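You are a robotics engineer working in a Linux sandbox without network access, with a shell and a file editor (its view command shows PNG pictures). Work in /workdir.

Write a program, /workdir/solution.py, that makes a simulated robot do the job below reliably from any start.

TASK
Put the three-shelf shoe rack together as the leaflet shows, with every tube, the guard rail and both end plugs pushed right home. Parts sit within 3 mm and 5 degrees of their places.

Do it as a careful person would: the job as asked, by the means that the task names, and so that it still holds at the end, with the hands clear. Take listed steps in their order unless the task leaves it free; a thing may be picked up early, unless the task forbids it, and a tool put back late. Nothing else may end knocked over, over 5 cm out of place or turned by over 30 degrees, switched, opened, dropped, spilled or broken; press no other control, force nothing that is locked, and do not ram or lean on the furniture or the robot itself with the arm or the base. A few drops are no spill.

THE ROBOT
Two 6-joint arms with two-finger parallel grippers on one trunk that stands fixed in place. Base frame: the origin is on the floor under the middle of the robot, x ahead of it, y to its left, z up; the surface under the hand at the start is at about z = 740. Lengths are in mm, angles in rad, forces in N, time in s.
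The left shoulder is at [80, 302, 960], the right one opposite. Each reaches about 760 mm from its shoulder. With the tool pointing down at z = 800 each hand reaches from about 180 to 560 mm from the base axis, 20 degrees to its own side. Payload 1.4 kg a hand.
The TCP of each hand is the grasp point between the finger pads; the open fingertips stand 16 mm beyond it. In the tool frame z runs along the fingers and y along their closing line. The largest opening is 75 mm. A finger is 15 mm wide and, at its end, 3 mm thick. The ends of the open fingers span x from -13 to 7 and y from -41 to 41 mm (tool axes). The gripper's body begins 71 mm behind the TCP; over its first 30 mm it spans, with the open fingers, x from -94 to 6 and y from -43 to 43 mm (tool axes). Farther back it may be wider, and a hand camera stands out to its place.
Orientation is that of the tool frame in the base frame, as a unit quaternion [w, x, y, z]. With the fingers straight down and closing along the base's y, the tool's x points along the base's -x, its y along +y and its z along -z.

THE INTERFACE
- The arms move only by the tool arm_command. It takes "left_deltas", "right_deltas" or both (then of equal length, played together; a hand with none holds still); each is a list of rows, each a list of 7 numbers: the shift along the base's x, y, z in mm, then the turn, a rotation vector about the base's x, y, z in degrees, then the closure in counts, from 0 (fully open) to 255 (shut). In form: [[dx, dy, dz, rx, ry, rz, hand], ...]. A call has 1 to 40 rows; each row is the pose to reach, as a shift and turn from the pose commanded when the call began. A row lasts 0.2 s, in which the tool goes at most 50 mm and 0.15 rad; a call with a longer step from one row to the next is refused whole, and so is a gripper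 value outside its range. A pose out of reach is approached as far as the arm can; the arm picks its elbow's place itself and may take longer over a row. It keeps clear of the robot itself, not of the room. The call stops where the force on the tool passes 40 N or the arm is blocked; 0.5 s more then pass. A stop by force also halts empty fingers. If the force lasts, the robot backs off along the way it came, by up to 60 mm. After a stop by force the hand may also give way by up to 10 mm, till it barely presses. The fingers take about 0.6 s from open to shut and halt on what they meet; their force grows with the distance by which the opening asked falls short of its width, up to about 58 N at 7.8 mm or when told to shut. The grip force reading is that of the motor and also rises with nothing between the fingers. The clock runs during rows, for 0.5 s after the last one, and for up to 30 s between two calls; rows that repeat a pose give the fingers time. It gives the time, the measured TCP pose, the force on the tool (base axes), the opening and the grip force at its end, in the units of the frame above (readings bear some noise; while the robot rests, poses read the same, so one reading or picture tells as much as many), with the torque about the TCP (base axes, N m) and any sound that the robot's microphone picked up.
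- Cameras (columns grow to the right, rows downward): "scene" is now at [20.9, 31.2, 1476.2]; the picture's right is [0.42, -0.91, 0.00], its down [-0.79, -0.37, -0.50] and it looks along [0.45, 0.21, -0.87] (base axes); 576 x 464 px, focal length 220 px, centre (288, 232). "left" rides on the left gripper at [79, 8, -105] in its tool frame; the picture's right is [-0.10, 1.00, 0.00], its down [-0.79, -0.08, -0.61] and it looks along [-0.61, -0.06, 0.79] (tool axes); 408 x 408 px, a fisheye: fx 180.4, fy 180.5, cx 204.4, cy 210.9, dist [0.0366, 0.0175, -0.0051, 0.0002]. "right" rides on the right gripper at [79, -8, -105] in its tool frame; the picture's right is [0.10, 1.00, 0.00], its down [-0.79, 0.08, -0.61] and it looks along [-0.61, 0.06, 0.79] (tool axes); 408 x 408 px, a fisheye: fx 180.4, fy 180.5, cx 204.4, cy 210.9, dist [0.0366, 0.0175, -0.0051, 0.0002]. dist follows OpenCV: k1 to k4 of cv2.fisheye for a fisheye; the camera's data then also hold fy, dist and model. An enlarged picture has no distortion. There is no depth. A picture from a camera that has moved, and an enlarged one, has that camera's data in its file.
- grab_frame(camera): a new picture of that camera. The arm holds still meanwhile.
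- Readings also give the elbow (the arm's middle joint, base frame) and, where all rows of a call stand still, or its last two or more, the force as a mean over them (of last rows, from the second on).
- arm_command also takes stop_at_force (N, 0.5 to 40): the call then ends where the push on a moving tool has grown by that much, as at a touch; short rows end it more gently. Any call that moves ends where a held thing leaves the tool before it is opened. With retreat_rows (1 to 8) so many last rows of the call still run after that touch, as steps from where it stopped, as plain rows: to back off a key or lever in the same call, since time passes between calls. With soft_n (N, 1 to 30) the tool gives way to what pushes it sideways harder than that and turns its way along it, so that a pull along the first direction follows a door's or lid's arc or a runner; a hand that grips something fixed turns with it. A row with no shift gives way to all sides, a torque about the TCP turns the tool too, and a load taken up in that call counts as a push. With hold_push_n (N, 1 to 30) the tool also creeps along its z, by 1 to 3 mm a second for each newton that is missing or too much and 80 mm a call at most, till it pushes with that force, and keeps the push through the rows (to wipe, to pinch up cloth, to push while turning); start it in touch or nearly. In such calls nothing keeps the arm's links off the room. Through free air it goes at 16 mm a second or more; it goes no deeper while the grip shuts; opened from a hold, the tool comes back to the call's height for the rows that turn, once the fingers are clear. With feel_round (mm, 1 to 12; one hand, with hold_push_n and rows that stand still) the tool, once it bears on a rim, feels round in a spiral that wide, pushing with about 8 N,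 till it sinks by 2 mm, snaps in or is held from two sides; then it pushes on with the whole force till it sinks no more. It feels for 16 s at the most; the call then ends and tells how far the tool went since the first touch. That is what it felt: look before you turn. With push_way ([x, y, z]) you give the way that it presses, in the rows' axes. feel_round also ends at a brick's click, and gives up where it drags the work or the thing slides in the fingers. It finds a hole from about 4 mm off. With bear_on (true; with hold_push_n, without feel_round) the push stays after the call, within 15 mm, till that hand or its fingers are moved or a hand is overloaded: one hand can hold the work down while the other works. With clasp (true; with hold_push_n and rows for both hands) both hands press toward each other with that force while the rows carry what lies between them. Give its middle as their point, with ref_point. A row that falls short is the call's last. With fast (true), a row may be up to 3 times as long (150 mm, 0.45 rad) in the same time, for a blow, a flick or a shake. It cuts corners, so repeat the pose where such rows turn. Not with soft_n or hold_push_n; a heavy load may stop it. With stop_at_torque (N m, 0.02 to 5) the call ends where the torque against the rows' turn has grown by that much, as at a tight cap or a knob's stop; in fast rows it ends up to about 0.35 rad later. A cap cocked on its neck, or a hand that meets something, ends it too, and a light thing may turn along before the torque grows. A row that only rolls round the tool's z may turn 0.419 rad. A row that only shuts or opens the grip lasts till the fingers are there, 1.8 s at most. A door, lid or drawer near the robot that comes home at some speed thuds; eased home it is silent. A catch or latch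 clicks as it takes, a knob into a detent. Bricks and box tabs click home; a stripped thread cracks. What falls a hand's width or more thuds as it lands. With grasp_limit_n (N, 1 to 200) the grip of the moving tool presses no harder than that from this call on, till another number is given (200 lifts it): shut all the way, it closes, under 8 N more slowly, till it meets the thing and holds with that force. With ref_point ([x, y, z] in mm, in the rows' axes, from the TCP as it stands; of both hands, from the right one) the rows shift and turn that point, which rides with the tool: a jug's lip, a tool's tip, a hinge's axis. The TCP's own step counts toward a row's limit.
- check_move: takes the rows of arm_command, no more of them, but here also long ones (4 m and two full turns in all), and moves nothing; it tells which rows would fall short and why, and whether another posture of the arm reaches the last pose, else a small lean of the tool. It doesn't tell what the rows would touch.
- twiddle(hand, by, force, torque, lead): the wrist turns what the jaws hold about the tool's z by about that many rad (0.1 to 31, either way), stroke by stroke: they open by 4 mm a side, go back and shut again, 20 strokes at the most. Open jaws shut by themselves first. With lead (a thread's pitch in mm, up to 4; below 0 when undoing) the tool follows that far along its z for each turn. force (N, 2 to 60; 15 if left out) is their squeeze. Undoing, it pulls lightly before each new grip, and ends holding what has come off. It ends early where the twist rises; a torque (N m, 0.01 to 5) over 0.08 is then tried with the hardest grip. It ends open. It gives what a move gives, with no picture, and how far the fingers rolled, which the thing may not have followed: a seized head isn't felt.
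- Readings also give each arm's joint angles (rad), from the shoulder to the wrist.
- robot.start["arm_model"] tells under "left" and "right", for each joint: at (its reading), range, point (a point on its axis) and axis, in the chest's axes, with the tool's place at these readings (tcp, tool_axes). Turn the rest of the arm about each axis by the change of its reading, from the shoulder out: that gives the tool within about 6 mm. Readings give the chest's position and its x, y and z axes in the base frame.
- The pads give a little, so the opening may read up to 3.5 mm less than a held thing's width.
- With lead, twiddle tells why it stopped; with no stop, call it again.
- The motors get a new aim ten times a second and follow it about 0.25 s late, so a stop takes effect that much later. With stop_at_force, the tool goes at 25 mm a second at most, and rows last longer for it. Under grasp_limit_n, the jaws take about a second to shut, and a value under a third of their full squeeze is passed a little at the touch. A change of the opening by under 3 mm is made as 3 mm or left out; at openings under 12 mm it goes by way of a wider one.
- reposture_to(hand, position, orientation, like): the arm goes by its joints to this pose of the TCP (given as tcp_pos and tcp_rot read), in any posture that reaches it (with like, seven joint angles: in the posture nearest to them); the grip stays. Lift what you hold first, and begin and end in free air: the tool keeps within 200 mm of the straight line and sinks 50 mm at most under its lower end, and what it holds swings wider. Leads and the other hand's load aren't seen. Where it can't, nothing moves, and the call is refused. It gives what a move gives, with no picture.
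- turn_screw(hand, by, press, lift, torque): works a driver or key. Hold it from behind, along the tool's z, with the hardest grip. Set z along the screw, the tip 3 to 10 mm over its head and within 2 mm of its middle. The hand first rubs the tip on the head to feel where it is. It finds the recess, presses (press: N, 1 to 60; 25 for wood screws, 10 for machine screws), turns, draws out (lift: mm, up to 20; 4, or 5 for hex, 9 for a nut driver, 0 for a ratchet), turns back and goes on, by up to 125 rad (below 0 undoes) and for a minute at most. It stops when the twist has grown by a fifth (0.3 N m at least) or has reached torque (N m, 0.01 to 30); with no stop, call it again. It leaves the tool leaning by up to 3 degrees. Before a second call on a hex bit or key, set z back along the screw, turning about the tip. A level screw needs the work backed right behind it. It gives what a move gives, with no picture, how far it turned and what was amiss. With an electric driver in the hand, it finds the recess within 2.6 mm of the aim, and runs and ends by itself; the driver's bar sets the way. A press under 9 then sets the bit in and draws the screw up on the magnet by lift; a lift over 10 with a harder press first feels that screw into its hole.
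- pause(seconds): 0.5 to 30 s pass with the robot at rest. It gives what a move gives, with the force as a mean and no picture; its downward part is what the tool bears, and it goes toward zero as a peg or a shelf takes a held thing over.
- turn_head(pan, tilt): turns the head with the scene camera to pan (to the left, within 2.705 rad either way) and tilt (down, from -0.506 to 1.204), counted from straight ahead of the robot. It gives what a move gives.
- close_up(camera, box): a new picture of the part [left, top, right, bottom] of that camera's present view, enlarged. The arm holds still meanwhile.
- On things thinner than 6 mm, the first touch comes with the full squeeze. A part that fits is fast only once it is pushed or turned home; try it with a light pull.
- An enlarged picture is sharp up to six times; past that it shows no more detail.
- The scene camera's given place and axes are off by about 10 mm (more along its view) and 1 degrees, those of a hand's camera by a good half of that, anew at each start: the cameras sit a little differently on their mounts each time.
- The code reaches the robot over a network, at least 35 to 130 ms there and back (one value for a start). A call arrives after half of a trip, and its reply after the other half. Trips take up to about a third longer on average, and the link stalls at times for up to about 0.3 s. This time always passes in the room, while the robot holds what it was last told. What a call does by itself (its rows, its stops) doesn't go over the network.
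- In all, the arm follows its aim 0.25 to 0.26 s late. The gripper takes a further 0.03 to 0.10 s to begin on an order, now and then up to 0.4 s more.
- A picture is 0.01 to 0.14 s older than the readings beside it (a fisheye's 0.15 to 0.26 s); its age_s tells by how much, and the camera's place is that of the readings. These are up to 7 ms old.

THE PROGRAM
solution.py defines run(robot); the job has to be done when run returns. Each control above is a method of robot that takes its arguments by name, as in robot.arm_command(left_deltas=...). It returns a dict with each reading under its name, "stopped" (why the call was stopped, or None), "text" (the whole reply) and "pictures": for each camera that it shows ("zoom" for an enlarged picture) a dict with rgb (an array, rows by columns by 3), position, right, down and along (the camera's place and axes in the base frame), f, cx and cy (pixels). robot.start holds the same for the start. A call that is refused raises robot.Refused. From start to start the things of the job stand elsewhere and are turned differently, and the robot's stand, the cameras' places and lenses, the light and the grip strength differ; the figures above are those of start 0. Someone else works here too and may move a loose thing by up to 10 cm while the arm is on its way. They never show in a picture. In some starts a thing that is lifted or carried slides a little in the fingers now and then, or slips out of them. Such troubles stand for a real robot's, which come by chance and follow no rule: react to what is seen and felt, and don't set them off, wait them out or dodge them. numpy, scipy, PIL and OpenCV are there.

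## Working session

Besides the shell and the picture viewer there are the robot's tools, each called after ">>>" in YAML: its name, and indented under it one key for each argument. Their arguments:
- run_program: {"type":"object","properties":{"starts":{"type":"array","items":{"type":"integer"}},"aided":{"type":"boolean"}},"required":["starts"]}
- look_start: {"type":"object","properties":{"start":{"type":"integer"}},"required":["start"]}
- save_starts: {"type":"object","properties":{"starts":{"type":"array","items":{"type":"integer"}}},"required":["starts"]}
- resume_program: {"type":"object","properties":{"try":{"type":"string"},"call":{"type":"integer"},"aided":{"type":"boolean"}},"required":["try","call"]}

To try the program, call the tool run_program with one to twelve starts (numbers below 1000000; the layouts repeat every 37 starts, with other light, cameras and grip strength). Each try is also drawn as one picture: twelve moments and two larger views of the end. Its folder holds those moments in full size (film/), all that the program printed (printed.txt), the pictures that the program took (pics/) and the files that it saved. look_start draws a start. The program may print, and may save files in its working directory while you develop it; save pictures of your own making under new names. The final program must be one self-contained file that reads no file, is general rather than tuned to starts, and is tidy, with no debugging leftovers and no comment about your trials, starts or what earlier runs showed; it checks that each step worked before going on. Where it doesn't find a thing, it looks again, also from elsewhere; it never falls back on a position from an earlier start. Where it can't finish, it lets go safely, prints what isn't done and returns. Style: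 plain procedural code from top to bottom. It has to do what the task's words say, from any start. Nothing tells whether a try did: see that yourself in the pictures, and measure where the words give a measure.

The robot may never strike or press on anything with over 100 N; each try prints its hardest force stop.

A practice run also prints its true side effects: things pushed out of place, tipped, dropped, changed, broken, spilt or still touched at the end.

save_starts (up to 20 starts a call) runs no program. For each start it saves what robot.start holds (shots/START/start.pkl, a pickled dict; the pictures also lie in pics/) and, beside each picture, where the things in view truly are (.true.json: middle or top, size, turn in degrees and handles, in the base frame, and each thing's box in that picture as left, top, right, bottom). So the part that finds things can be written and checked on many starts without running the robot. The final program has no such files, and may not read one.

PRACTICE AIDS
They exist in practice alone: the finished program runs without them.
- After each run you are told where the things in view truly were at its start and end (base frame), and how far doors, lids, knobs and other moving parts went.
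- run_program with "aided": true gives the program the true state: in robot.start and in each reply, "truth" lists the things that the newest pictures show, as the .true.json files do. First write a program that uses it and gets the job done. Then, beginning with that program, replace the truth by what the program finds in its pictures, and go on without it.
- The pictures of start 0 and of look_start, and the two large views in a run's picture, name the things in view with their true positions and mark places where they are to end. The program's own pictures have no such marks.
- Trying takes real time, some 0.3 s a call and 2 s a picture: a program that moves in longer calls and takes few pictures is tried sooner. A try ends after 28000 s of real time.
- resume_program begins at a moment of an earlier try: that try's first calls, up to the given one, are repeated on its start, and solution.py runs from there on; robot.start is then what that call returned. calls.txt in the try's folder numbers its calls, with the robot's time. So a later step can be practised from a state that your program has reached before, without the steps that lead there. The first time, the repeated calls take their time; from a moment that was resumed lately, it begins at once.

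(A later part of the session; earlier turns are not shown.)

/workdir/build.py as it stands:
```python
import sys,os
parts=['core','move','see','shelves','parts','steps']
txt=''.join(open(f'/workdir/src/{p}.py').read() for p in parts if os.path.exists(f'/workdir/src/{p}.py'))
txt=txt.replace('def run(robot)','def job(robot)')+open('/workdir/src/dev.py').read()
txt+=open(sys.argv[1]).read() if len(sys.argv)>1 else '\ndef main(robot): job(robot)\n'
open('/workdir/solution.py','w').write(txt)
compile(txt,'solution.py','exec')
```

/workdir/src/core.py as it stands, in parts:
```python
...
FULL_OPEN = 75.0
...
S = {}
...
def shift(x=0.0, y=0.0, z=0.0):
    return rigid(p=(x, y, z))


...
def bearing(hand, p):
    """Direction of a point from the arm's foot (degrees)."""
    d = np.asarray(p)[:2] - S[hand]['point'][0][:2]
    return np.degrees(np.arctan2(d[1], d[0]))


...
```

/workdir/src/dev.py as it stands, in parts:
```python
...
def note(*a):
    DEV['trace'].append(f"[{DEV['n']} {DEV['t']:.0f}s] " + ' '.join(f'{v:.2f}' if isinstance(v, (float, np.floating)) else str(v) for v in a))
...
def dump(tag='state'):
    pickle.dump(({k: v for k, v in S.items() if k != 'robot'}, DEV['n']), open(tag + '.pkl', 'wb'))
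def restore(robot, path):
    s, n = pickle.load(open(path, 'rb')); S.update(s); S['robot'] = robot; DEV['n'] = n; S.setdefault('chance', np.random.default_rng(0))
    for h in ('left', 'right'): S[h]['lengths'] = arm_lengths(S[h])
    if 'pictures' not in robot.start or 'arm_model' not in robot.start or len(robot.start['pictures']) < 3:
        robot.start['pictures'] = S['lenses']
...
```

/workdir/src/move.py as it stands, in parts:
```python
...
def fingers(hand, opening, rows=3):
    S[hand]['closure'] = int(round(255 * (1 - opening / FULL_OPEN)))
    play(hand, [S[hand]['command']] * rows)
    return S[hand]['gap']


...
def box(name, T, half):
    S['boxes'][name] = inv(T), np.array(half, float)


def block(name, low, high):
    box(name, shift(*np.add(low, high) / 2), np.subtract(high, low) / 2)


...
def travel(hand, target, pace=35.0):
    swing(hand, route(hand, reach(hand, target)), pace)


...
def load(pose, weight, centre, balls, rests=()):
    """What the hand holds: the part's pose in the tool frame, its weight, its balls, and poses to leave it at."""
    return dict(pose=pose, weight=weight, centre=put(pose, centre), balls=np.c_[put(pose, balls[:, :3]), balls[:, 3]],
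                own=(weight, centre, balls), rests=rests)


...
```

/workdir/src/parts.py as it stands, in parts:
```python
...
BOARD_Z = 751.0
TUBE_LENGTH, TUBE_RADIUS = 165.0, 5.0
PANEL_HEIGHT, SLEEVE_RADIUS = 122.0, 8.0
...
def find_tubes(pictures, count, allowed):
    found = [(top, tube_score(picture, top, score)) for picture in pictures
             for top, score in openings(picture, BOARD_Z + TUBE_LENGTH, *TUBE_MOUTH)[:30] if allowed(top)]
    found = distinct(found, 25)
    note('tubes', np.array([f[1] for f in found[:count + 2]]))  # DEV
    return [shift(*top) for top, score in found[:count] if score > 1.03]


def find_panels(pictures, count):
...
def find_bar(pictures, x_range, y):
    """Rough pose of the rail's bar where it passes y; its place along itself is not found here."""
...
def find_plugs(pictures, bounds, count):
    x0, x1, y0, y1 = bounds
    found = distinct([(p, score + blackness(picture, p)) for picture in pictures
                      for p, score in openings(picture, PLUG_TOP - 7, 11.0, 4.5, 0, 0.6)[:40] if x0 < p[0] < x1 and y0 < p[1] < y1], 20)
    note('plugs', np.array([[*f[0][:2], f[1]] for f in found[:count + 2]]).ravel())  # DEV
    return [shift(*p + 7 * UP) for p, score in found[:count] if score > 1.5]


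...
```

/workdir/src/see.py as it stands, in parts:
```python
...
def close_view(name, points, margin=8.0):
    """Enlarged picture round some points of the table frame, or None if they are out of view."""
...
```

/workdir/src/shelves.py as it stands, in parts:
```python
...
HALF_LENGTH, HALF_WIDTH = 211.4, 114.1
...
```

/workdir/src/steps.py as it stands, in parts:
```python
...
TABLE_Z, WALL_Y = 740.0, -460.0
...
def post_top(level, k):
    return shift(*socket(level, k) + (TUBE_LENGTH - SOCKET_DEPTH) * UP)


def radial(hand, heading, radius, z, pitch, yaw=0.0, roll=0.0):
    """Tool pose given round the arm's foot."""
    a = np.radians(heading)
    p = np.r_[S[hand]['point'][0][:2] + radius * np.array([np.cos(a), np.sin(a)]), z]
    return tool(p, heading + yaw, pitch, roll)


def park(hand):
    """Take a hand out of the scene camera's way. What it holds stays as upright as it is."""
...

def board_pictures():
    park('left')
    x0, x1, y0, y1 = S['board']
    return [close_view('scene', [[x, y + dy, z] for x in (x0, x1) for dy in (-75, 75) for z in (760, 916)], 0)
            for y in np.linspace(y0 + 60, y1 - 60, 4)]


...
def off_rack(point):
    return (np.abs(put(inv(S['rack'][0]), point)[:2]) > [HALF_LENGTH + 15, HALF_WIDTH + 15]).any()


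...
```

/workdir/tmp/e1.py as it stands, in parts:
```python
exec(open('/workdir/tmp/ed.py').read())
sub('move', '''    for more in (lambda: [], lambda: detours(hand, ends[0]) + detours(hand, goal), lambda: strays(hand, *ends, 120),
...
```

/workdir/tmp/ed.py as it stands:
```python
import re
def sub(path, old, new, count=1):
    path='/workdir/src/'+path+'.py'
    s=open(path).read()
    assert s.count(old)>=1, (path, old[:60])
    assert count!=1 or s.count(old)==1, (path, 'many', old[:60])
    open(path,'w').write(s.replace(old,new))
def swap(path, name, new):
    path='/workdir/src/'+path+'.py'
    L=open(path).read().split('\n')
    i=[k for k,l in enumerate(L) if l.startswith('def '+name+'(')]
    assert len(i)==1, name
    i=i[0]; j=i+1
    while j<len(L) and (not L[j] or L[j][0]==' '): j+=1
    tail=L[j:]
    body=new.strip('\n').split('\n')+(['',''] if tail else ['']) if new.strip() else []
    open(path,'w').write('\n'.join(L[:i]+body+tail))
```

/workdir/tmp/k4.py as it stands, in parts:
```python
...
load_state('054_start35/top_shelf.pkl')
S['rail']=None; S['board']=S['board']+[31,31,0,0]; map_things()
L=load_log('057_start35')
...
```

```bash
cd /workdir && for d in runs/04[489]_* runs/05[48]_*; do if [ -f $d/trace.txt ]; then echo -n "$(basename $d): "; grep "rail half\|rail down\|rail is not down" $d/trace.txt | sed 's/^\[[^]]*\] //' | awk '{gsub(/[\[\]]/," "); if ($1=="MISHAP") printf "NOTDOWN "; else printf "%s %.1f/%.1f  ", $2, $5, $8}'; echo; fi; done
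```

```text
044_start75: half -2.0/-4.7  half -14.1/-14.3  down -19.5/-18.6  
044_start76: half -10.2/-10.7  down -16.9/-17.0  
044_start79: half -6.2/-7.0  down -19.8/-19.2  
044_start81: half -13.5/-13.8  down -15.7/-16.0  
044_start83: half -7.5/-8.2  down -19.3/-18.2  
044_start86: half -13.4/-13.5  down -15.8/-15.2  
044_start87: half -11.6/-11.2  down -19.1/-18.3  
044_start88: half -11.1/-11.6  down -17.2/-17.6  
044_start89: 
044_start91: half -11.5/-9.0  down -19.2/-19.4  
044_start92: 
044_start93: half -10.7/-11.0  down -19.3/-18.5  
048_start20: half -12.0/-10.9  down -19.3/-18.7  
048_start21: half -7.0/-10.0  down -19.6/-19.6  
048_start22: half -11.4/-9.4  down -19.5/-18.2  
048_start23: 
048_start24: half -8.3/-7.3  down -20.2/-19.2  
048_start25: 
048_start26: half -9.6/-10.8  down -18.7/-19.3  
048_start27: 
048_start28: half -9.9/-10.1  down -19.4/-18.7  
049_start25: half -11.9/-11.1  down -17.6/-16.5  
049_start27: half -9.3/-7.7  down -18.2/-16.9  
049_start29: half -3.4/-5.9  down -19.6/-19.6  
049_start30: half -8.7/-9.7  down -20.0/-19.1  
049_start31: half -10.7/-11.5  down -18.2/-17.6  
049_start32: 
049_start33: half -11.6/-11.8  down -19.9/-19.5  
049_start34: half -10.6/-10.6  down -20.1/-18.8  
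049_start35: 
049_start36: half -6.4/-7.3  down -17.0/-17.9  
054_start23: 
054_start32: half -12.1/-13.7  down -18.8/-18.1  
054_start35: 
054_start8: half -12.3/-12.1  down -18.5/-18.0  
058_start101: half -6.5/-7.2  down -16.8/-16.8  
058_start118: half -10.1/-10.2  down -19.7/-19.9  
058_start45: half -10.6/-11.1  down -19.6/-18.6  
058_start60: half -3.9/-6.2  down -4.7/-13.6  NOTDOWN NOTDOWN 
058_start68: half -2.9/-2.9  half -6.7/-7.4  down -20.3/-18.6  
058_start72: half -11.0/-12.1  down -20.0/-18.8  
058_start74: half -6.0/-7.1  down -19.2/-19.6  
058_start77: half -7.5/-7.5  down -19.0/-18.0  
058_start78: half -11.4/-10.5  down -20.8/-19.1  
```

```bash
cd /workdir && for d in runs/058_*; do echo == $d; grep "shelf misses\|shelf down\|shelf sits" $d/trace.txt | cut -c1-130; done | head -90
```

```text
== runs/058_start101
[252 461s] shelf misses [-3.23 -3.22 -2.72 -2.72  0.85  1.13  0.85  1.13 28.59 28.91 27.87 28.19]
[254 463s] shelf misses [ 1.22  1.22  1.11  1.11  0.08  0.02  0.09  0.03 -1.49 -1.79 -3.4  -3.7 ]
[256 465s] shelf misses [-0.1  -0.1   1.38  1.38 -2.04 -1.24 -2.04 -1.23  0.18  0.35  2.46  2.63]
[258 467s] shelf misses [-0.25 -0.26 -2.02 -2.02 -0.54 -1.5  -0.53 -1.48  1.17  1.23  0.71  0.77]
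[260 470s] shelf misses [-0.18 -0.18 -0.13 -0.13  0.62  0.65  0.62  0.65 -0.24 -1.18 -1.   -1.94]
[263 476s] shelf down [ 0.98  0.98  0.45  0.45  0.36  0.07  0.36  0.07 -0.24 -0.42  0.09 -0.1 ]
[267 487s] shelf sits [ 0.7   0.7  -0.05 -0.05  0.25 -0.16  0.25 -0.16  0.13 -0.36  0.29 -0.19]
[479 895s] shelf misses [ 0.67  0.67 -0.12 -0.13  0.36 -0.07  0.37 -0.06 25.17 24.4  27.15 26.38]
[481 898s] shelf misses [ 0.12  0.12  2.39  2.4   2.22  3.44  2.21  3.44  0.94  1.45 -0.79 -0.28]
[483 900s] shelf misses [-0.11 -0.11  1.97  1.97  0.77  1.89  0.76  1.89  0.62  1.79  0.35  1.52]
[485 902s] shelf misses [-0.29 -0.29 -1.24 -1.24 -1.05 -1.57 -1.05 -1.56 -0.01  0.1  -0.01  0.1 ]
[487 904s] shelf misses [ 0.75  0.75  0.9   0.9  -0.14 -0.06 -0.14 -0.06 -0.4  -0.89 -0.81 -1.3 ]
[490 910s] shelf down [-1.38 -1.38 -1.25 -1.25 -1.18 -1.11 -1.18 -1.11 -0.4  -0.28 -0.24 -0.12]
[494 922s] shelf sits [-1.09 -1.09 -0.8  -0.8  -0.89 -0.73 -0.89 -0.74 -0.12 -0.5  -0.1  -0.48]
== runs/058_start118
[244 444s] shelf misses [-3.29 -3.29 -3.68 -3.68 -0.33 -0.54 -0.31 -0.52 28.54 28.73 25.25 25.44]
[246 447s] shelf misses [ 0.4   0.39  1.64  1.64 -0.09  0.58 -0.09  0.57 -5.14 -6.34 -4.71 -5.91]
[248 449s] shelf misses [ 0.13  0.12 -1.15 -1.16 -0.24 -0.93 -0.23 -0.92  3.44  3.58  2.68  2.81]
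[250 452s] shelf misses [ 0.68  0.68  0.43  0.43 -0.39 -0.53 -0.39 -0.52  1.47  2.09  1.2   1.82]
[253 458s] shelf down [-1.01 -1.02 -1.42 -1.42  0.01 -0.21  0.02 -0.2   0.01 -0.64  0.85  0.2 ]
[257 469s] shelf sits [-0.62 -0.62 -1.06 -1.06 -0.08 -0.32 -0.08 -0.32  0.35 -0.63  0.83 -0.15]
[429 836s] shelf misses [ 1.07  1.08  3.69  3.7   0.22  1.63  0.2   1.62 27.51 27.29 26.31 26.09]
[431 839s] shelf misses [-0.55 -0.55 -0.24 -0.24 -0.03  0.14 -0.03  0.14 -0.44  0.11  1.23  1.78]
[434 845s] shelf down [-0.43 -0.43 -0.08 -0.08 -0.13  0.06 -0.13  0.06 -0.28  1.06  0.38  1.71]
[438 855s] shelf sits [ 0.22  0.22 -0.31 -0.31  0.   -0.28  0.01 -0.28  0.1  -0.73  0.49 -0.34]
== runs/058_start45
[241 430s] shelf misses [-3.21 -3.21 -4.05 -4.05  1.01  0.56  1.02  0.57 26.49 25.33 25.01 23.85]
[243 433s] shelf misses [ 1.23  1.23  0.98  0.98 -0.07 -0.2  -0.07 -0.2   1.28  1.29  1.07  1.08]
[246 439s] shelf down [-0.64 -0.64 -0.65 -0.65 -0.9  -0.91 -0.9  -0.91 -0.58 -0.31 -0.06  0.22]
[250 449s] shelf sits [-0.24 -0.24 -0.62 -0.62 -0.43 -0.64 -0.43 -0.64  0.02 -0.27  0.23 -0.05]
[439 857s] shelf misses [ 1.51  1.5  -0.01 -0.02 -1.07 -1.88 -1.06 -1.87 26.54 27.88 28.15 29.49]
[441 860s] shelf misses [ 0.12  0.12  1.13  1.13  1.68  2.23  1.68  2.23 -1.67 -3.06 -1.29 -2.68]
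[443 862s] shelf misses [-0.52 -0.52  1.93  1.93  0.57  1.89  0.57  1.9  -0.05  0.11  1.04  1.19]
[445 864s] shelf misses [-0.43 -0.43 -1.04 -1.04  0.37  0.04  0.37  0.04  1.02  1.13  0.15  0.26]
[448 870s] shelf down [-0.33 -0.33  0.11  0.11 -1.19 -0.95 -1.19 -0.95 -0.82  0.63 -0.37  1.08]
[452 880s] shelf sits [-0.23 -0.23  0.33  0.33 -0.91 -0.61 -0.91 -0.61 -0.3  -0.61 -0.14 -0.45]
== runs/058_start60
[249 442s] shelf misses [ 1.22  1.21  2.14  2.13 -2.81 -2.29 -2.79 -2.28 24.43 22.61 20.41 18.59]
[251 445s] shelf misses [ 1.11  1.1  -0.89 -0.9   0.6  -0.48  0.61 -0.46 -0.19 -1.21 -0.9  -1.93]
[254 451s] shelf down [-0.47 -0.47  0.19  0.2   0.37  0.73  0.37  0.73 -0.65 -0.35 -0.26  0.05]
[258 461s] shelf sits [-0.54 -0.54 -0.18 -0.18  0.19  0.38  0.19  0.38 -0.12 -0.25 -0.21 -0.34]
[473 922s] shelf misses [ 1.05  0.79  3.73  3.48 -3.34 -1.94 -3.35 -1.95 27.01 16.05 28.95 17.99]
[475 925s] shelf misses [ 0.43  0.42  0.64  0.64  0.64  0.75  0.64  0.75 -1.59 -2.85 -0.44 -1.7 ]
[478 931s] shelf down [-1.42 -1.41 -0.28 -0.28 -0.07  0.55 -0.07  0.54 -0.78  0.64 -0.64  0.78]
[482 941s] shelf sits [-1.29 -1.29 -0.09 -0.08  0.04  0.69  0.03  0.68 -0.43 -0.71 -0.58 -0.86]
== runs/058_start68
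[244 452s] shelf misses [-1.93 -1.93  0.15  0.15 -1.09  0.03 -1.1   0.02 25.96 25.4  25.44 24.88]
[246 455s] shelf misses [1.26 1.25 0.38 0.38 0.55 0.08 0.56 0.09 2.63 3.71 0.58 1.66]
[248 457s] shelf misses [-0.01 -0.01 -0.28 -0.28 -0.32 -0.46 -0.32 -0.46 -1.57 -1.86 -1.75 -2.04]
[251 462s] shelf down [ 0.26  0.26  0.34  0.34 -0.17 -0.12 -0.17 -0.13 -0.01 -0.37  0.44  0.08]
[255 473s] shelf sits [ 0.39  0.39  0.41  0.4  -0.2  -0.19 -0.2  -0.19  0.45 -0.27  0.53 -0.19]
[425 842s] shelf misses [ 1.21  1.21  2.84  2.84 -2.95 -2.07 -2.95 -2.07 25.64 26.29 28.9  29.55]
[427 845s] shelf misses [-0.49 -0.5  -0.98 -0.98  1.44  1.18  1.44  1.18 -1.02 -1.91 -0.8  -1.69]
[430 851s] shelf down [-0.75 -0.75 -0.44 -0.45 -0.04  0.13 -0.04  0.12 -0.11  1.43  0.38  1.92]
[434 862s] shelf sits [-0.46 -0.46 -0.25 -0.25 -0.08  0.04 -0.08  0.04  0.44 -0.61  0.64 -0.41]
== runs/058_start72
[250 457s] shelf misses [-2.08 -2.09 -3.71 -3.72  0.29 -0.58  0.29 -0.58 24.93 22.55 23.06 20.68]
[252 460s] shelf misses [ 1.17  1.16  1.33  1.33 -0.33 -0.25 -0.32 -0.24  0.11  1.88 -2.54 -0.77]
[255 465s] shelf down [ 0.76  0.76  0.07  0.07  0.76  0.39  0.76  0.39 -0.26 -0.58  0.37  0.05]
[259 476s] shelf sits [ 0.4   0.4   0.14  0.14  0.36  0.22  0.36  0.22  0.16 -0.31  0.33 -0.14]
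[449 890s] shelf misses [ 1.44  1.43 -0.14 -0.15 -4.61 -5.46 -4.61 -5.46 28.18 29.42 29.64 30.88]
[451 893s] shelf misses [ 0.53  0.53  2.24  2.24  1.38  2.3   1.39  2.31 -2.32 -2.64 -1.42 -1.74]
[453 896s] shelf misses [-0.21 -0.21  1.08  1.07  0.82  1.51  0.83  1.52  1.01  1.19  0.73  0.92]
[455 898s] shelf misses [ 1.    1.    0.37  0.37 -0.69 -1.03 -0.69 -1.03 -0.59  0.14 -1.46 -0.73]
[458 904s] shelf down [-0.77 -0.77 -0.93 -0.93  0.31  0.22  0.31  0.22 -0.64  0.67 -0.23  1.07]
[462 915s] shelf sits [-0.78 -0.78 -0.47 -0.47 -0.08  0.09 -0.08  0.09 -0.1  -0.82  0.02 -0.71]
== runs/058_start74
[250 443s] shelf misses [-2.53 -2.53 -2.59 -2.6   0.34  0.31  0.35  0.32 28.   26.92 26.07 24.99]
[252 445s] shelf misses [ 1.05  1.05  1.95  1.94 -0.96 -0.48 -0.95 -0.47  0.54  1.08 -1.14 -0.59]
[254 447s] shelf misses [ 0.09  0.09 -2.01 -2.01 -1.32 -2.45 -1.32 -2.45 -2.02 -2.66 -1.86 -2.49]
[256 450s] shelf misses [-0.08 -0.08  1.16  1.15 -0.23  0.43 -0.22  0.44 -1.09 -1.5   0.23 -0.18]
[259 456s] shelf down [-0.94 -0.94 -0.81 -0.81  0.31  0.38  0.31  0.38 -0.29 -0.45  0.11 -0.06]
[263 466s] shelf sits [-0.46 -0.46 -0.63 -0.63  0.22  0.13  0.22  0.13 -0.13 -0.38 -0.13 -0.37]
[437 831s] shelf misses [ 0.92  0.92 -1.21 -1.21 -1.4  -2.55 -1.38 -2.53 26.32 26.09 22.65 22.43]
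[439 834s] shelf misses [-0.33 -0.33  0.97  0.96 -0.39  0.31 -0.39  0.32 -0.   -1.08 -0.09 -1.18]
[442 840s] shelf down [-1.62 -1.62 -0.37 -0.37  0.23  0.9   0.23  0.91 -0.68  0.83 -0.14  1.37]
[446 850s] shelf sits [-0.96 -0.96 -0.39 -0.4   0.22  0.52  0.22  0.52 -0.15 -0.92  0.05 -0.73]
== runs/058_start77
[250 460s] shelf misses [-0.59 -0.62 -3.76 -3.8   0.14 -1.54  0.22 -1.47 28.21 25.87 22.89 20.55]
[252 463s] shelf misses [ 1.42  1.41 -0.17 -0.18 -1.64 -2.49 -1.62 -2.47 -0.58 -0.22  1.25  1.61]
[254 465s] shelf misses [-0.44 -0.44  0.12  0.13 -0.1   0.2  -0.11  0.2  -0.2  -0.6  -0.3  -0.7 ]
[257 471s] shelf down [-1.53 -1.52 -1.22 -1.21 -0.62 -0.45 -0.62 -0.45  0.07  0.14  0.59  0.66]
[261 482s] shelf sits [-0.24 -0.25 -0.88 -0.88 -0.12 -0.46 -0.11 -0.45  0.22 -0.34  0.42 -0.13]
[436 853s] shelf misses [ 1.06  1.06  1.95  1.95  0.39  0.88  0.39  0.89 24.32 22.31 20.79 18.78]
[438 856s] shelf misses [ 0.17  0.17 -0.09 -0.09 -0.85 -0.99 -0.85 -0.99  1.    1.27  0.58  0.85]
[441 862s] shelf down [-1.96 -1.97 -1.56 -1.57 -1.07 -0.85 -1.07 -0.86 -0.22  2.16  0.14  2.53]
[445 872s] shelf sits [-1.06 -1.06 -0.62 -0.62 -0.5  -0.26 -0.5  -0.26  0.22 -0.56  0.32 -0.47]
== runs/058_start78
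[253 456s] shelf misses [-2.95 -2.95 -2.3  -2.3   0.96  1.33  0.98  1.35 29.17 27.26 25.03 23.12]
```

```bash
cd /workdir && for d in runs/04[489]_* runs/05[48]_*; do echo -n "$(basename $d):$(grep -c turn_head $d/calls.txt) "; done; echo; grep -h "^\[[0-9]* [0-9]*s\] \(tubes\|panels\|plugs\)" runs/058_*/trace.txt runs/049_*/trace.txt | cut -c1-150 | head -60; cat tmp/x3.py; ls runs/058_start60
```

```text
044_start75:1 044_start76:1 044_start79:5 044_start81:1 044_start83:1 044_start86:1 044_start87:1 044_start88:1 044_start89:1 044_start91:1 044_start92:1 044_start93:1 048_start20:1 048_start21:1 048_start22:1 048_start23:5 048_start24:1 048_start25:1 048_start26:1 048_start27:1 048_start28:1 049_start25:1 049_start27:1 049_start29:1 049_start30:1 049_start31:1 049_start32:1 049_start33:1 049_start34:1 049_start35:1 049_start36:1 054_start23:5 054_start32:1 054_start35:1 054_start8:1 058_start101:1 058_start118:1 058_start45:1 058_start60:1 058_start68:1 058_start72:1 058_start74:1 058_start77:1 058_start78:1 
[17 15s] tubes [1.3  1.29 1.29 1.29 1.28 1.27 1.26 1.24 1.01 0.89]
[17 15s] panels [2.38 2.3  2.25 2.1  0.33 0.29]
[553 1021s] plugs [375.03 257.63   1.91 369.43 177.63   1.9  344.84 535.2    0.88 374.23 339.23   0.84]
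[17 18s] tubes [1.31 1.3  1.3  1.3  1.3  1.29 1.28 1.27 0.96 0.89]
[17 18s] panels [2.47 2.45 2.35 2.1  0.3  0.29]
[491 950s] plugs [344.49 177.84   1.91 343.69 258.31   1.9  294.56 533.42   0.91 446.89 340.71   0.9 ]
[17 14s] tubes [1.27 1.27 1.25 1.23 1.19 1.19 1.15 1.11 0.94 0.88]
[17 14s] panels [2.45 2.45 2.27 1.89 0.45 0.43]
[528 1021s] plugs [247.54 192.23   1.91 250.63 272.54   1.82 217.19 547.31   0.91 358.63 349.34   0.89]
[18 14s] tubes [1.26 1.24 1.23 1.2  1.2  1.18 1.18 1.18 0.83 0.74]
[18 14s] panels [2.66 2.43 2.24 2.01 0.34 0.33]
[445 820s] tubes [0.89 0.89]
[445 820s] panels []
[578 1142s] plugs [268.34 177.3    1.92 259.73 257.75   1.82 354.59 350.26   0.9  318.13 346.55   0.85]
[17 14s] tubes [1.24 1.23 1.23 1.23 1.22 1.21 1.21 1.2  0.92 0.92]
[17 14s] panels [2.6  2.52 2.16 1.94 0.45 0.37]
[496 970s] plugs [246.95 171.68   1.93 246.95 252.48   1.84 352.55 334.88   0.99 316.7  558.54   0.9 ]
[17 14s] tubes [1.2  1.19 1.18 1.16 1.15 1.14 1.11 1.09 0.83 0.75]
[17 14s] panels [2.66 2.52 2.24 2.02 0.44 0.36]
[535 1058s] plugs [250.59 178.22   1.92 244.52 258.7    1.87 343.39 348.62   0.85 328.99 569.42   0.83]
[17 14s] tubes [1.3  1.3  1.3  1.3  1.29 1.29 1.27 1.23 0.94 0.92]
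[17 14s] panels [2.56 2.43 2.39 2.36 0.33 0.32]
[495 942s] plugs [308.41 258.21   1.89 308.41 177.41   1.86 259.85 533.21   0.83 411.85 340.41   0.83]
[17 16s] tubes [1.27 1.26 1.26 1.26 1.25 1.25 1.24 1.23 0.85 0.81]
[17 16s] panels [2.68 2.65 2.5  2.05 0.33 0.33]
[495 967s] plugs [308.67 260.76   1.92 308.74 180.32   1.91 339.11 342.67   0.9  411.94 342.72   0.89]
[17 16s] tubes [1.28 1.27 1.27 1.27 1.26 1.26 1.26 1.2  0.88 0.86]
[17 16s] panels [2.44 2.41 2.31 2.19 0.38 0.32]
[510 977s] plugs [326.48 275.38   1.92 327.47 195.3    1.91 429.68 357.78   0.94 428.9  580.95   0.92]
[17 14s] tubes [1.3  1.3  1.3  1.29 1.29 1.29 1.29 1.27 1.01 0.84]
[17 14s] panels [2.36 2.26 1.94 1.85 0.33 0.3 ]
[521 960s] plugs [359.85 184.24   1.91 359.21 264.86   1.9  462.25 285.04   1.04 460.65 233.84   1.03]
[17 21s] tubes [1.3  1.29 1.29 1.29 1.29 1.29 1.28 1.28 1.14 0.92]
[17 21s] panels [2.63 2.43 2.01 1.64 0.34 0.33]
[543 982s] plugs [362.39 280.06   1.89 360.68 199.45   1.88 322.1  556.89   0.84 474.06 580.16   0.83]
[17 20s] tubes [1.3  1.3  1.29 1.28 1.28 1.28 1.26 1.21 0.98 0.93]
[17 20s] panels [2.64 2.6  2.38 2.   0.46 0.36]
[534 980s] plugs [294.5  173.56   1.9  295.12 254.08   1.89 251.66 528.83   0.86 363.3  335.16   0.84]
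[17 16s] tubes [1.29 1.29 1.29 1.28 1.28 1.28 1.27 1.24 0.99 0.92]
[17 16s] panels [2.55 2.4  2.3  1.83 0.33 0.33]
[501 936s] plugs [325.97 183.77   1.89 326.2  264.29   1.89 431.8  569.09   0.87 430.2  345.89   0.86]
[17 11s] tubes [1.31 1.31 1.3  1.29 1.28 1.27 1.26 1.26 1.08 1.06]
[17 11s] panels [2.47 2.4  1.99 1.99 0.43 0.26]
[306 525s] tubes [1.31 1.3  0.91 0.9 ]
[306 525s] panels [2.12 2.01 0.4  0.  ]
[513 940s] plugs [262.32 271.86   1.88 263.78 191.56   1.86 214.89 140.87   0.86 367.12 355.86   0.83]
[17 19s] tubes [1.28 1.28 1.27 1.25 1.24 1.22 1.22 1.12 0.9  0.83]
[17 19s] panels [2.34 2.22 2.13 1.86 0.42 0.34]
[430 775s] tubes [0.93 0.89]
[430 775s] panels []
[451 814s] tubes [0.94 0.88]
[451 814s] panels []
[472 852s] tubes [0.94 0.88]
[472 852s] panels []
[494 892s] tubes [0.92 0.9 ]
[494 892s] panels []
[515 930s] tubes [0.94 0.89]
[515 930s] panels []
[17 13s] tubes [1.3  1.3  1.29 1.29 1.28 1.28 1.28 1.26 0.96 0.93]
[17 13s] panels [2.54 2.47 2.32 2.07 0.35 0.34]
def main(robot):
    go_on(robot, '/workdir/runs/054_start35/top_shelf.pkl', slice(7, 9))
base_shelf.pkl
calls.txt
end.pkl
end_plugs.pkl
film
film.png
guard_rail.pkl
log.pkl
lower_panels.pkl
lower_tubes.pkl
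middle_shelf.pkl
pics
printed.txt
ready.pkl
solution.py
top_shelf.pkl
trace.txt
upper_panels.pkl
upper_tubes.pkl
```

```bash
cd /workdir && for d in 044_start79 054_start23; do echo == $d; head -40 runs/$d/trace.txt | cut -c1-170; done; ls runs | grep "start23\|start60\|start97"
```

```text
== 044_start79
[0 0s]   tight route [9] 12 25 1509 [17.82 12.37]
[1 4s]   tight route [8] 55 52 1281 [12.36 25.07]
[7 10s] search 0.92 [485. -93.] 0.00
[7 10s] search 0.85 [593. 335.] -85.00
[7 10s] search 0.77 [477. 735.] 5.00
[8 10s] see_shelf 127 [485.26 -92.49 792.6   -0.52   0.34  -0.86]
[9 10s] see_shelf 102 [595.54 335.86 788.47  -0.87   0.04 -87.1 ]
[10 10s] see_shelf 104 [480.04 741.56 784.55  -0.58   0.31   2.87]
[10 10s] level [-0.11 -0.02 -0.35 -0.26  0.82  0.07  0.73 -0.02 -0.19 -0.28 -0.15 -0.24]
[11 10s] see_shelf 122 [488.79 -85.73 778.     0.     0.    -0.86]
[12 10s] see_shelf 89 [599.54 342.78 778.    -0.     0.   -87.1 ]
[13 10s] see_shelf 92 [483.54 747.85 778.     0.    -0.     2.89]
[17 10s] tubes [1.27 1.27 1.26 1.25 1.25 1.25 1.24 1.2  0.91 0.9 ]
[17 10s] panels [2.61 2.56 2.14 0.48 0.34 0.34]
[22 17s] search 0.91 [485. -93.] 0.00
[22 17s] search 0.84 [593. 335.] -85.00
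[22 17s] search 0.79 [477. 731.] 5.00
[23 17s] see_shelf 126 [486.87 -92.88 793.75  -0.49   0.29  -0.83]
[24 17s] see_shelf 95 [596.98 335.24 789.55  -0.93  -0.03 -87.09]
[25 17s] see_shelf 100 [481.25 740.31 785.34  -0.6    0.27   2.89]
[25 17s] level [-0.24  0.01 -0.43 -0.18  0.77 -0.09  0.93  0.07 -0.18 -0.24 -0.17 -0.23]
[26 17s] see_shelf 120 [489.82 -85.87 778.     0.     0.    -0.84]
[27 17s] see_shelf 91 [600.34 342.47 778.    -0.     0.   -87.07]
[28 17s] see_shelf 93 [484.04 747.03 778.    -0.    -0.     2.91]
[32 17s] tubes [1.26 1.26 1.25 1.25 1.25 1.22 1.21 1.19 0.9  0.89]
[32 17s] panels [2.62 2.52 2.19 0.44 0.41 0.38]
[37 25s] search 0.89 [485. -93.] 0.00
[37 25s] search 0.85 [589. 335.] -85.00
[37 25s] search 0.79 [473. 735.] 5.00
[38 25s] see_shelf 120 [483.17 -91.34 792.23  -0.42   0.39  -0.87]
[39 25s] see_shelf 96 [593.5  336.7  788.51  -0.92   0.11 -87.13]
[40 25s] see_shelf 104 [477.56 741.02 785.93  -0.41   0.45   2.94]
[40 25s] level [-0.23 -0.17 -0.12 -0.06  0.33 -0.32  0.77  0.12 -0.05  0.02 -0.18 -0.11]
[41 25s] see_shelf 121 [488.11 -85.92 778.     0.     0.    -0.87]
[42 25s] see_shelf 89 [598.81 342.17 778.    -0.    -0.   -87.1 ]
[43 25s] see_shelf 93 [482.72 746.35 778.    -0.     0.     2.92]
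[47 25s] tubes [1.26 1.26 1.25 1.24 1.24 1.23 1.23 1.23 0.92 0.88]
[47 25s] panels [2.64 2.48 2.4  0.48 0.43 0.33]
[52 33s] search 0.92 [485. -93.] 0.00
[52 33s] search 0.85 [593. 331.] -85.00
== 054_start23
[0 0s]   tight route [8] 6 12 1035 [12.64 12.64]
[1 4s]   tight route [8] 137 517 1186 [12.78 25.27]
[6 17s] search 0.92 [525. 343.] -90.00
[6 17s] search 0.87 [401. -69.] 0.00
[6 17s] search 0.81 [433. 755.] 0.00
[8 17s] search 0.91 [521. 343.] -90.00
[8 17s] search 0.86 [401. -69.] 0.00
[8 17s] search 0.82 [429. 751.] 0.00
[9 17s] see_shelf 121 [521.68 344.72 780.12   0.32  -0.98 -90.52]
[10 17s] see_shelf 107 [399.05 -70.06 781.26  -0.52  -0.78  -1.66]
[11 17s] see_shelf 100 [430.68 755.59 775.53  -0.41  -0.91  -0.5 ]
[11 17s] level [ 0.16  0.09  0.12  0.05  0.28  0.   -0.12 -0.4  -0.21 -0.17  0.08  0.11]
[12 17s] see_shelf 128 [511.22 350.09 778.     0.     0.   -90.53]
[13 17s] see_shelf 100 [388.49 -64.75 778.    -0.     0.    -1.65]
[14 17s] see_shelf 90 [420.15 760.94 778.    -0.    -0.    -0.47]
[18 17s] tubes [1.29 1.27 1.27 1.25 1.23 1.19 1.18 1.16 0.96 0.79]
[18 17s] panels [2.48 2.44 2.21 0.23 0.22 0.06]
[22 25s] search 0.91 [525. 347.] -90.00
[22 25s] search 0.91 [401. -69.] 0.00
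[22 25s] search 0.80 [429. 755.] 0.00
[24 25s] search 0.91 [521. 347.] -90.00
[24 25s] search 0.87 [401. -69.] 0.00
[24 25s] search 0.80 [429. 751.] 0.00
[25 25s] see_shelf 123 [521.38 345.13 780.09   0.38  -0.95 -90.46]
[26 25s] see_shelf 106 [399.08 -69.62 781.2   -0.52  -0.87  -1.63]
[27 25s] see_shelf 98 [430.19 755.97 775.77  -0.43  -0.94  -0.47]
[27 25s] level [ 0.16  0.02 -0.07 -0.21  0.25 -0.09  0.12 -0.22 -0.08 -0.15  0.17  0.1 ]
[28 25s] see_shelf 125 [510.39 350.2  778.     0.     0.   -90.49]
[29 25s] see_shelf 103 [388.14 -64.61 778.    -0.     0.    -1.62]
[30 25s] see_shelf 87 [419.19 760.99 778.    -0.    -0.    -0.44]
[34 25s] tubes [1.26 1.26 1.25 1.24 1.24 1.22 1.21 1.21 0.85 0.83]
[34 25s] panels [2.5  2.49 2.26 0.23 0.2  0.06]
[38 33s] search 0.92 [525. 343.] -90.00
[38 33s] search 0.86 [401. -69.] 0.00
[38 33s] search 0.84 [433. 755.] 0.00
[40 33s] search 0.92 [521. 343.] -90.00
[40 33s] search 0.86 [401. -73.] 0.00
[40 33s] search 0.84 [429. 751.] 0.00
[41 33s] see_shelf 126 [522.18 344.12 779.68   0.32  -0.96 -90.53]
[42 33s] see_shelf 108 [399.27 -70.68 781.11  -0.61  -0.77  -1.7 ]
048_start23
050_start23
051_start23
052_start23
054_start23
058_start60
```

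```bash
cd /workdir && cp -r src src_058 && cat > tmp/e60.py <<'EOF'
exec(open('/workdir/tmp/ed.py').read())
swap('steps','map_things','''
def map_room():
    S['boxes'] = {}
    block('table', (100, -900, 600), (1400, 1400, TABLE_Z))
    block('pole', (-60, -45, 0), (30, 45, 1600))
    block('room', (-400, -900, 0), (1400, WALL_Y, 1600))


def map_things():
    """Rebuild the boxes that the arms keep clear of."""
    map_room()
    x0, x1, y0, y1 = S['work']
    block('beyond', (x1, -900, 0), (1400, 1400, 1500))
    block('right of the work', (x0, -900, 0), (1400, y0, 865))
    x0, x1, y0, y1 = S['board']
    block('board', (x0 + 42, y0, 0), (x1, y1 - 6, BOARD_Z + 27))
    for kind in ('loose', 'rack'):
        for k, T in enumerate(S[kind]):
            box((kind, k), T @ shift(z=-19), (HALF_LENGTH + 8, HALF_WIDTH + 8, 19))
    for k, T in enumerate(S['tubes']):
        box(('tube', k), T @ shift(z=-TUBE_LENGTH / 2), (5, 5, TUBE_LENGTH / 2))
    for k, T in enumerate(S['panels']):
        box(('panel', k), T @ shift(z=-PANEL_HEIGHT / 2), (HALF_WIDTH + 8, 8, PANEL_HEIGHT / 2))
    for T in (S['rail'], S['guard']):
        if T is not None:
            box('rail', T @ shift(z=-35), (HALF_LENGTH + 15, 5, 40))
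    for level, k in S['posts']:
        box(('post', level, k), post_top(level, k) @ shift(z=-TUBE_LENGTH / 2), (5, 5, TUBE_LENGTH / 2))
    for level, end in S['walls']:
        box(('wall', level, end), S['rack'][level] @ shift(end * HALF_LENGTH, 0, PANEL_HEIGHT / 2), (8, HALF_WIDTH + 8, PANEL_HEIGHT / 2))
''')
swap('steps','board_pictures','''
def board_pictures(camera):
    """Enlarged pictures of the board, stretch by stretch. The left hand's camera is brought over each stretch."""
    x0, x1, y0, y1 = S['board']
    pictures = []
    for y in np.linspace(y0 + 60, y1 - 60, 4 if camera == 'scene' else 7):
        if camera == 'scene':
            park('left')
        else:
            fingers('left', FULL_OPEN, 1)
            travel('left', radial('left', bearing('left', [(x0 + x1) / 2, y]), max(x0 - 20, 220), 1010, 85))
        pictures.append(close_view(camera, [[x, y + dy, z] for x in (x0, x1) for dy in (-75, 75) for z in (760, 916)], 0))
    return [picture for picture in pictures if picture]
''')
open('/workdir/tmp/x4.py','w').write('''
def main(robot):
    restore(robot, '/workdir/runs/058_start74/ready.pkl')
    pictures = board_pictures('left')
    pickle.dump(pictures, open('handpics.pkl', 'wb'))
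    for T in find_tubes(pictures, 8, lambda p: off_rack(p) and p[0] < S['board'][1] + 110):
        note('tube', T[:3, 3], min((T[:3, 3] - K[:3, 3] for K in S['tubes']), key=np.linalg.norm))
    for T in find_panels(pictures, 4):
        note('panel', T[:3, 3], min((T[:3, 3] - K[:3, 3] for K in S['panels']), key=np.linalg.norm))
    note([T[:3, 3] for T in find_plugs(pictures, S['board'], 2)])
    note(S['rail'][:3, 3], find_bar(pictures, (S['board'][0] - 100, S['board'][1] + 10), np.mean(S['board'][2:]) - 13))
''')
EOF
python3 tmp/e60.py && python3 build.py tmp/x4.py && grep CHECK runs/058_start74/trace.txt
```

```text
[61 102s] CHECK ready at call 61 real 153
[75 129s] CHECK base_shelf at call 75 real 188
[172 294s] CHECK lower_tubes at call 172 real 405
[236 411s] CHECK lower_panels at call 236 real 576
[263 466s] CHECK middle_shelf at call 263 real 659
[351 630s] CHECK upper_tubes at call 351 real 902
[410 741s] CHECK upper_panels at call 410 real 1111
[446 850s] CHECK top_shelf at call 446 real 1283
[491 942s] CHECK guard_rail at call 491 real 1386
[549 1054s] CHECK end_plugs at call 549 real 1510
```

>>> resume_program:
  try: "058_start74"
  call: 61

```text
start 74: the program ran to its end; ended at 127 s after 21 calls; force stops 0; side effects: none; picture: runs/059_start74/film.png
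truly, at the start (base frame, mm): printed rack shelf middle [596.0, 337.0, 759.0], turned -91.0 degrees; printed rack shelf middle [506.0, 748.0, 759.0], turned -1.0 degrees; printed rack shelf middle [500.0, -70.0, 759.0], turned 0.0 degrees; upright rack tube middle [359.0, 294.0, 833.0], turned -90.0 degrees; upright rack tube middle [359.0, 243.0, 833.0], turned -90.0 degrees; upright rack tube middle [359.0, 191.0, 833.0], turned -90.0 degrees; upright rack tube middle [359.0, 138.0, 833.0], turned -90.0 degrees; upright rack tube middle [415.0, 294.0, 833.0], turned -90.0 degrees; upright rack tube middle [415.0, 242.0, 833.0], turned -90.0 degrees; upright rack tube middle [415.0, 191.0, 833.0], turned -90.0 degrees; upright rack tube middle [415.0, 138.0, 833.0], turned -90.0 degrees; stiff rack panel middle [309.0, 465.0, 812.0], turned -90.0 degrees; stiff rack panel middle [346.0, 465.0, 812.0], turned -90.0 degrees; stiff rack panel middle [383.0, 465.0, 812.0], turned -90.0 degrees; stiff rack panel middle [420.0, 465.0, 812.0], turned -90.0 degrees; rack end plug middle [309.0, 260.0, 766.0], turned -90.0 degrees
truly, at the end (base frame, mm): printed rack shelf middle [596.0, 337.0, 759.0], turned -91.0 degrees; printed rack shelf middle [506.0, 748.0, 759.0], turned -1.0 degrees; printed rack shelf middle [500.0, -70.0, 759.0], turned 0.0 degrees; upright rack tube middle [359.0, 294.0, 833.0], turned -90.0 degrees; upright rack tube middle [359.0, 243.0, 833.0], turned -90.0 degrees; upright rack tube middle [359.0, 191.0, 833.0], turned -90.0 degrees; upright rack tube middle [359.0, 138.0, 833.0], turned -90.0 degrees; upright rack tube middle [415.0, 294.0, 833.0], turned -90.0 degrees; upright rack tube middle [415.0, 242.0, 833.0], turned -90.0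 degrees; upright rack tube middle [415.0, 191.0, 833.0], turned -90.0 degrees; upright rack tube middle [415.0, 138.0, 833.0], turned -90.0 degrees; stiff rack panel middle [309.0, 465.0, 812.0], turned -90.0 degrees; stiff rack panel middle [346.0, 465.0, 812.0], turned -90.0 degrees; stiff rack panel middle [383.0, 465.0, 812.0], turned -90.0 degrees; stiff rack panel middle [420.0, 465.0, 812.0], turned -90.0 degrees; rack end plug middle [309.0, 260.0, 766.0], turned -90.0 degrees
```

```bash
cd /workdir && cut -c1-220 runs/059_start74/trace.txt; python3 - <<'EOF'
import pickle,cv2,numpy as np
P=pickle.load(open('/workdir/runs/059_start74/handpics.pkl','rb'))
ims=[cv2.resize(p['rgb'],(400,int(400*p['rgb'].shape[0]/p['rgb'].shape[1]))) for p in P]
print([p['rgb'].shape for p in P],[round(p['f']) for p in P])
H=max(i.shape[0] for i in ims)
ims=[np.pad(i,((0,H-i.shape[0]),(0,0),(0,0))) for i in ims]+[np.zeros((H,400,3),np.uint8)]
cv2.imwrite('/workdir/tmp/a.png',np.vstack([np.hstack(ims[:4]),np.hstack(ims[4:8])])[...,::-1])
EOF
```

```text
[82 127s] tubes [1.29 1.29 1.28 1.28 1.28 1.28 1.27 1.26 0.83 0.8 ]
[82 127s] tube [359.95 136.87 916.  ] [-0.36  1.23  0.  ]
[82 127s] tube [417.27 189.98 916.  ] [1.86 1.93 0.  ]
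[82 127s] tube [360.47 189.18 916.  ] [0.26 1.13 0.  ]
[82 127s] tube [416.47 136.38 916.  ] [0.96 1.53 0.  ]
[82 127s] tube [359.88 293.57 916.  ] [-0.02  2.51  0.  ]
[82 127s] tube [416.68 241.57 916.  ] [0.46 2.31 0.  ]
[82 127s] tube [416.44 293.   916.  ] [0.12 1.35 0.  ]
[82 127s] tube [359.95 240.87 916.  ] [-0.36  0.43  0.  ]
[82 127s] panels [2.16 2.   1.91 1.25 0.32 0.3 ]
[82 127s] panel [380.1  463.56 873.  ] [-0.67  0.52  0.  ]
[82 127s] panel [342.63 463.15 873.  ] [-1.57  0.1   0.  ]
[82 127s] panel [306.17 463.72 873.  ] [-1.22  0.67  0.  ]
[82 127s] panel [417.06 464.49 873.  ] [-0.84  1.38  0.  ]
[82 127s] plugs [356.21 341.96   3.29 409.01 341.96   3.08 402.55 367.55   3.05 349.75 367.55   2.66]
[82 127s] [array([356.21, 341.96, 778.  ]), array([409.01, 341.96, 778.  ])]
[82 127s] bar 1.97 [270.64 338.03 828.5    0.    -0.     1.57]
[82 127s] [269.39 338.05 828.5 ] [[  0.    -1.    -0.   270.64]
 [  1.     0.    -0.   338.03]
 [  0.    -0.     1.   828.5 ]
 [  0.     0.     0.     1.  ]]
[(408, 408, 3), (408, 408, 3), (408, 408, 3), (408, 408, 3), (408, 408, 3), (408, 408, 3), (408, 408, 3)] [412, 408, 447, 454, 438, 448, 482]
```

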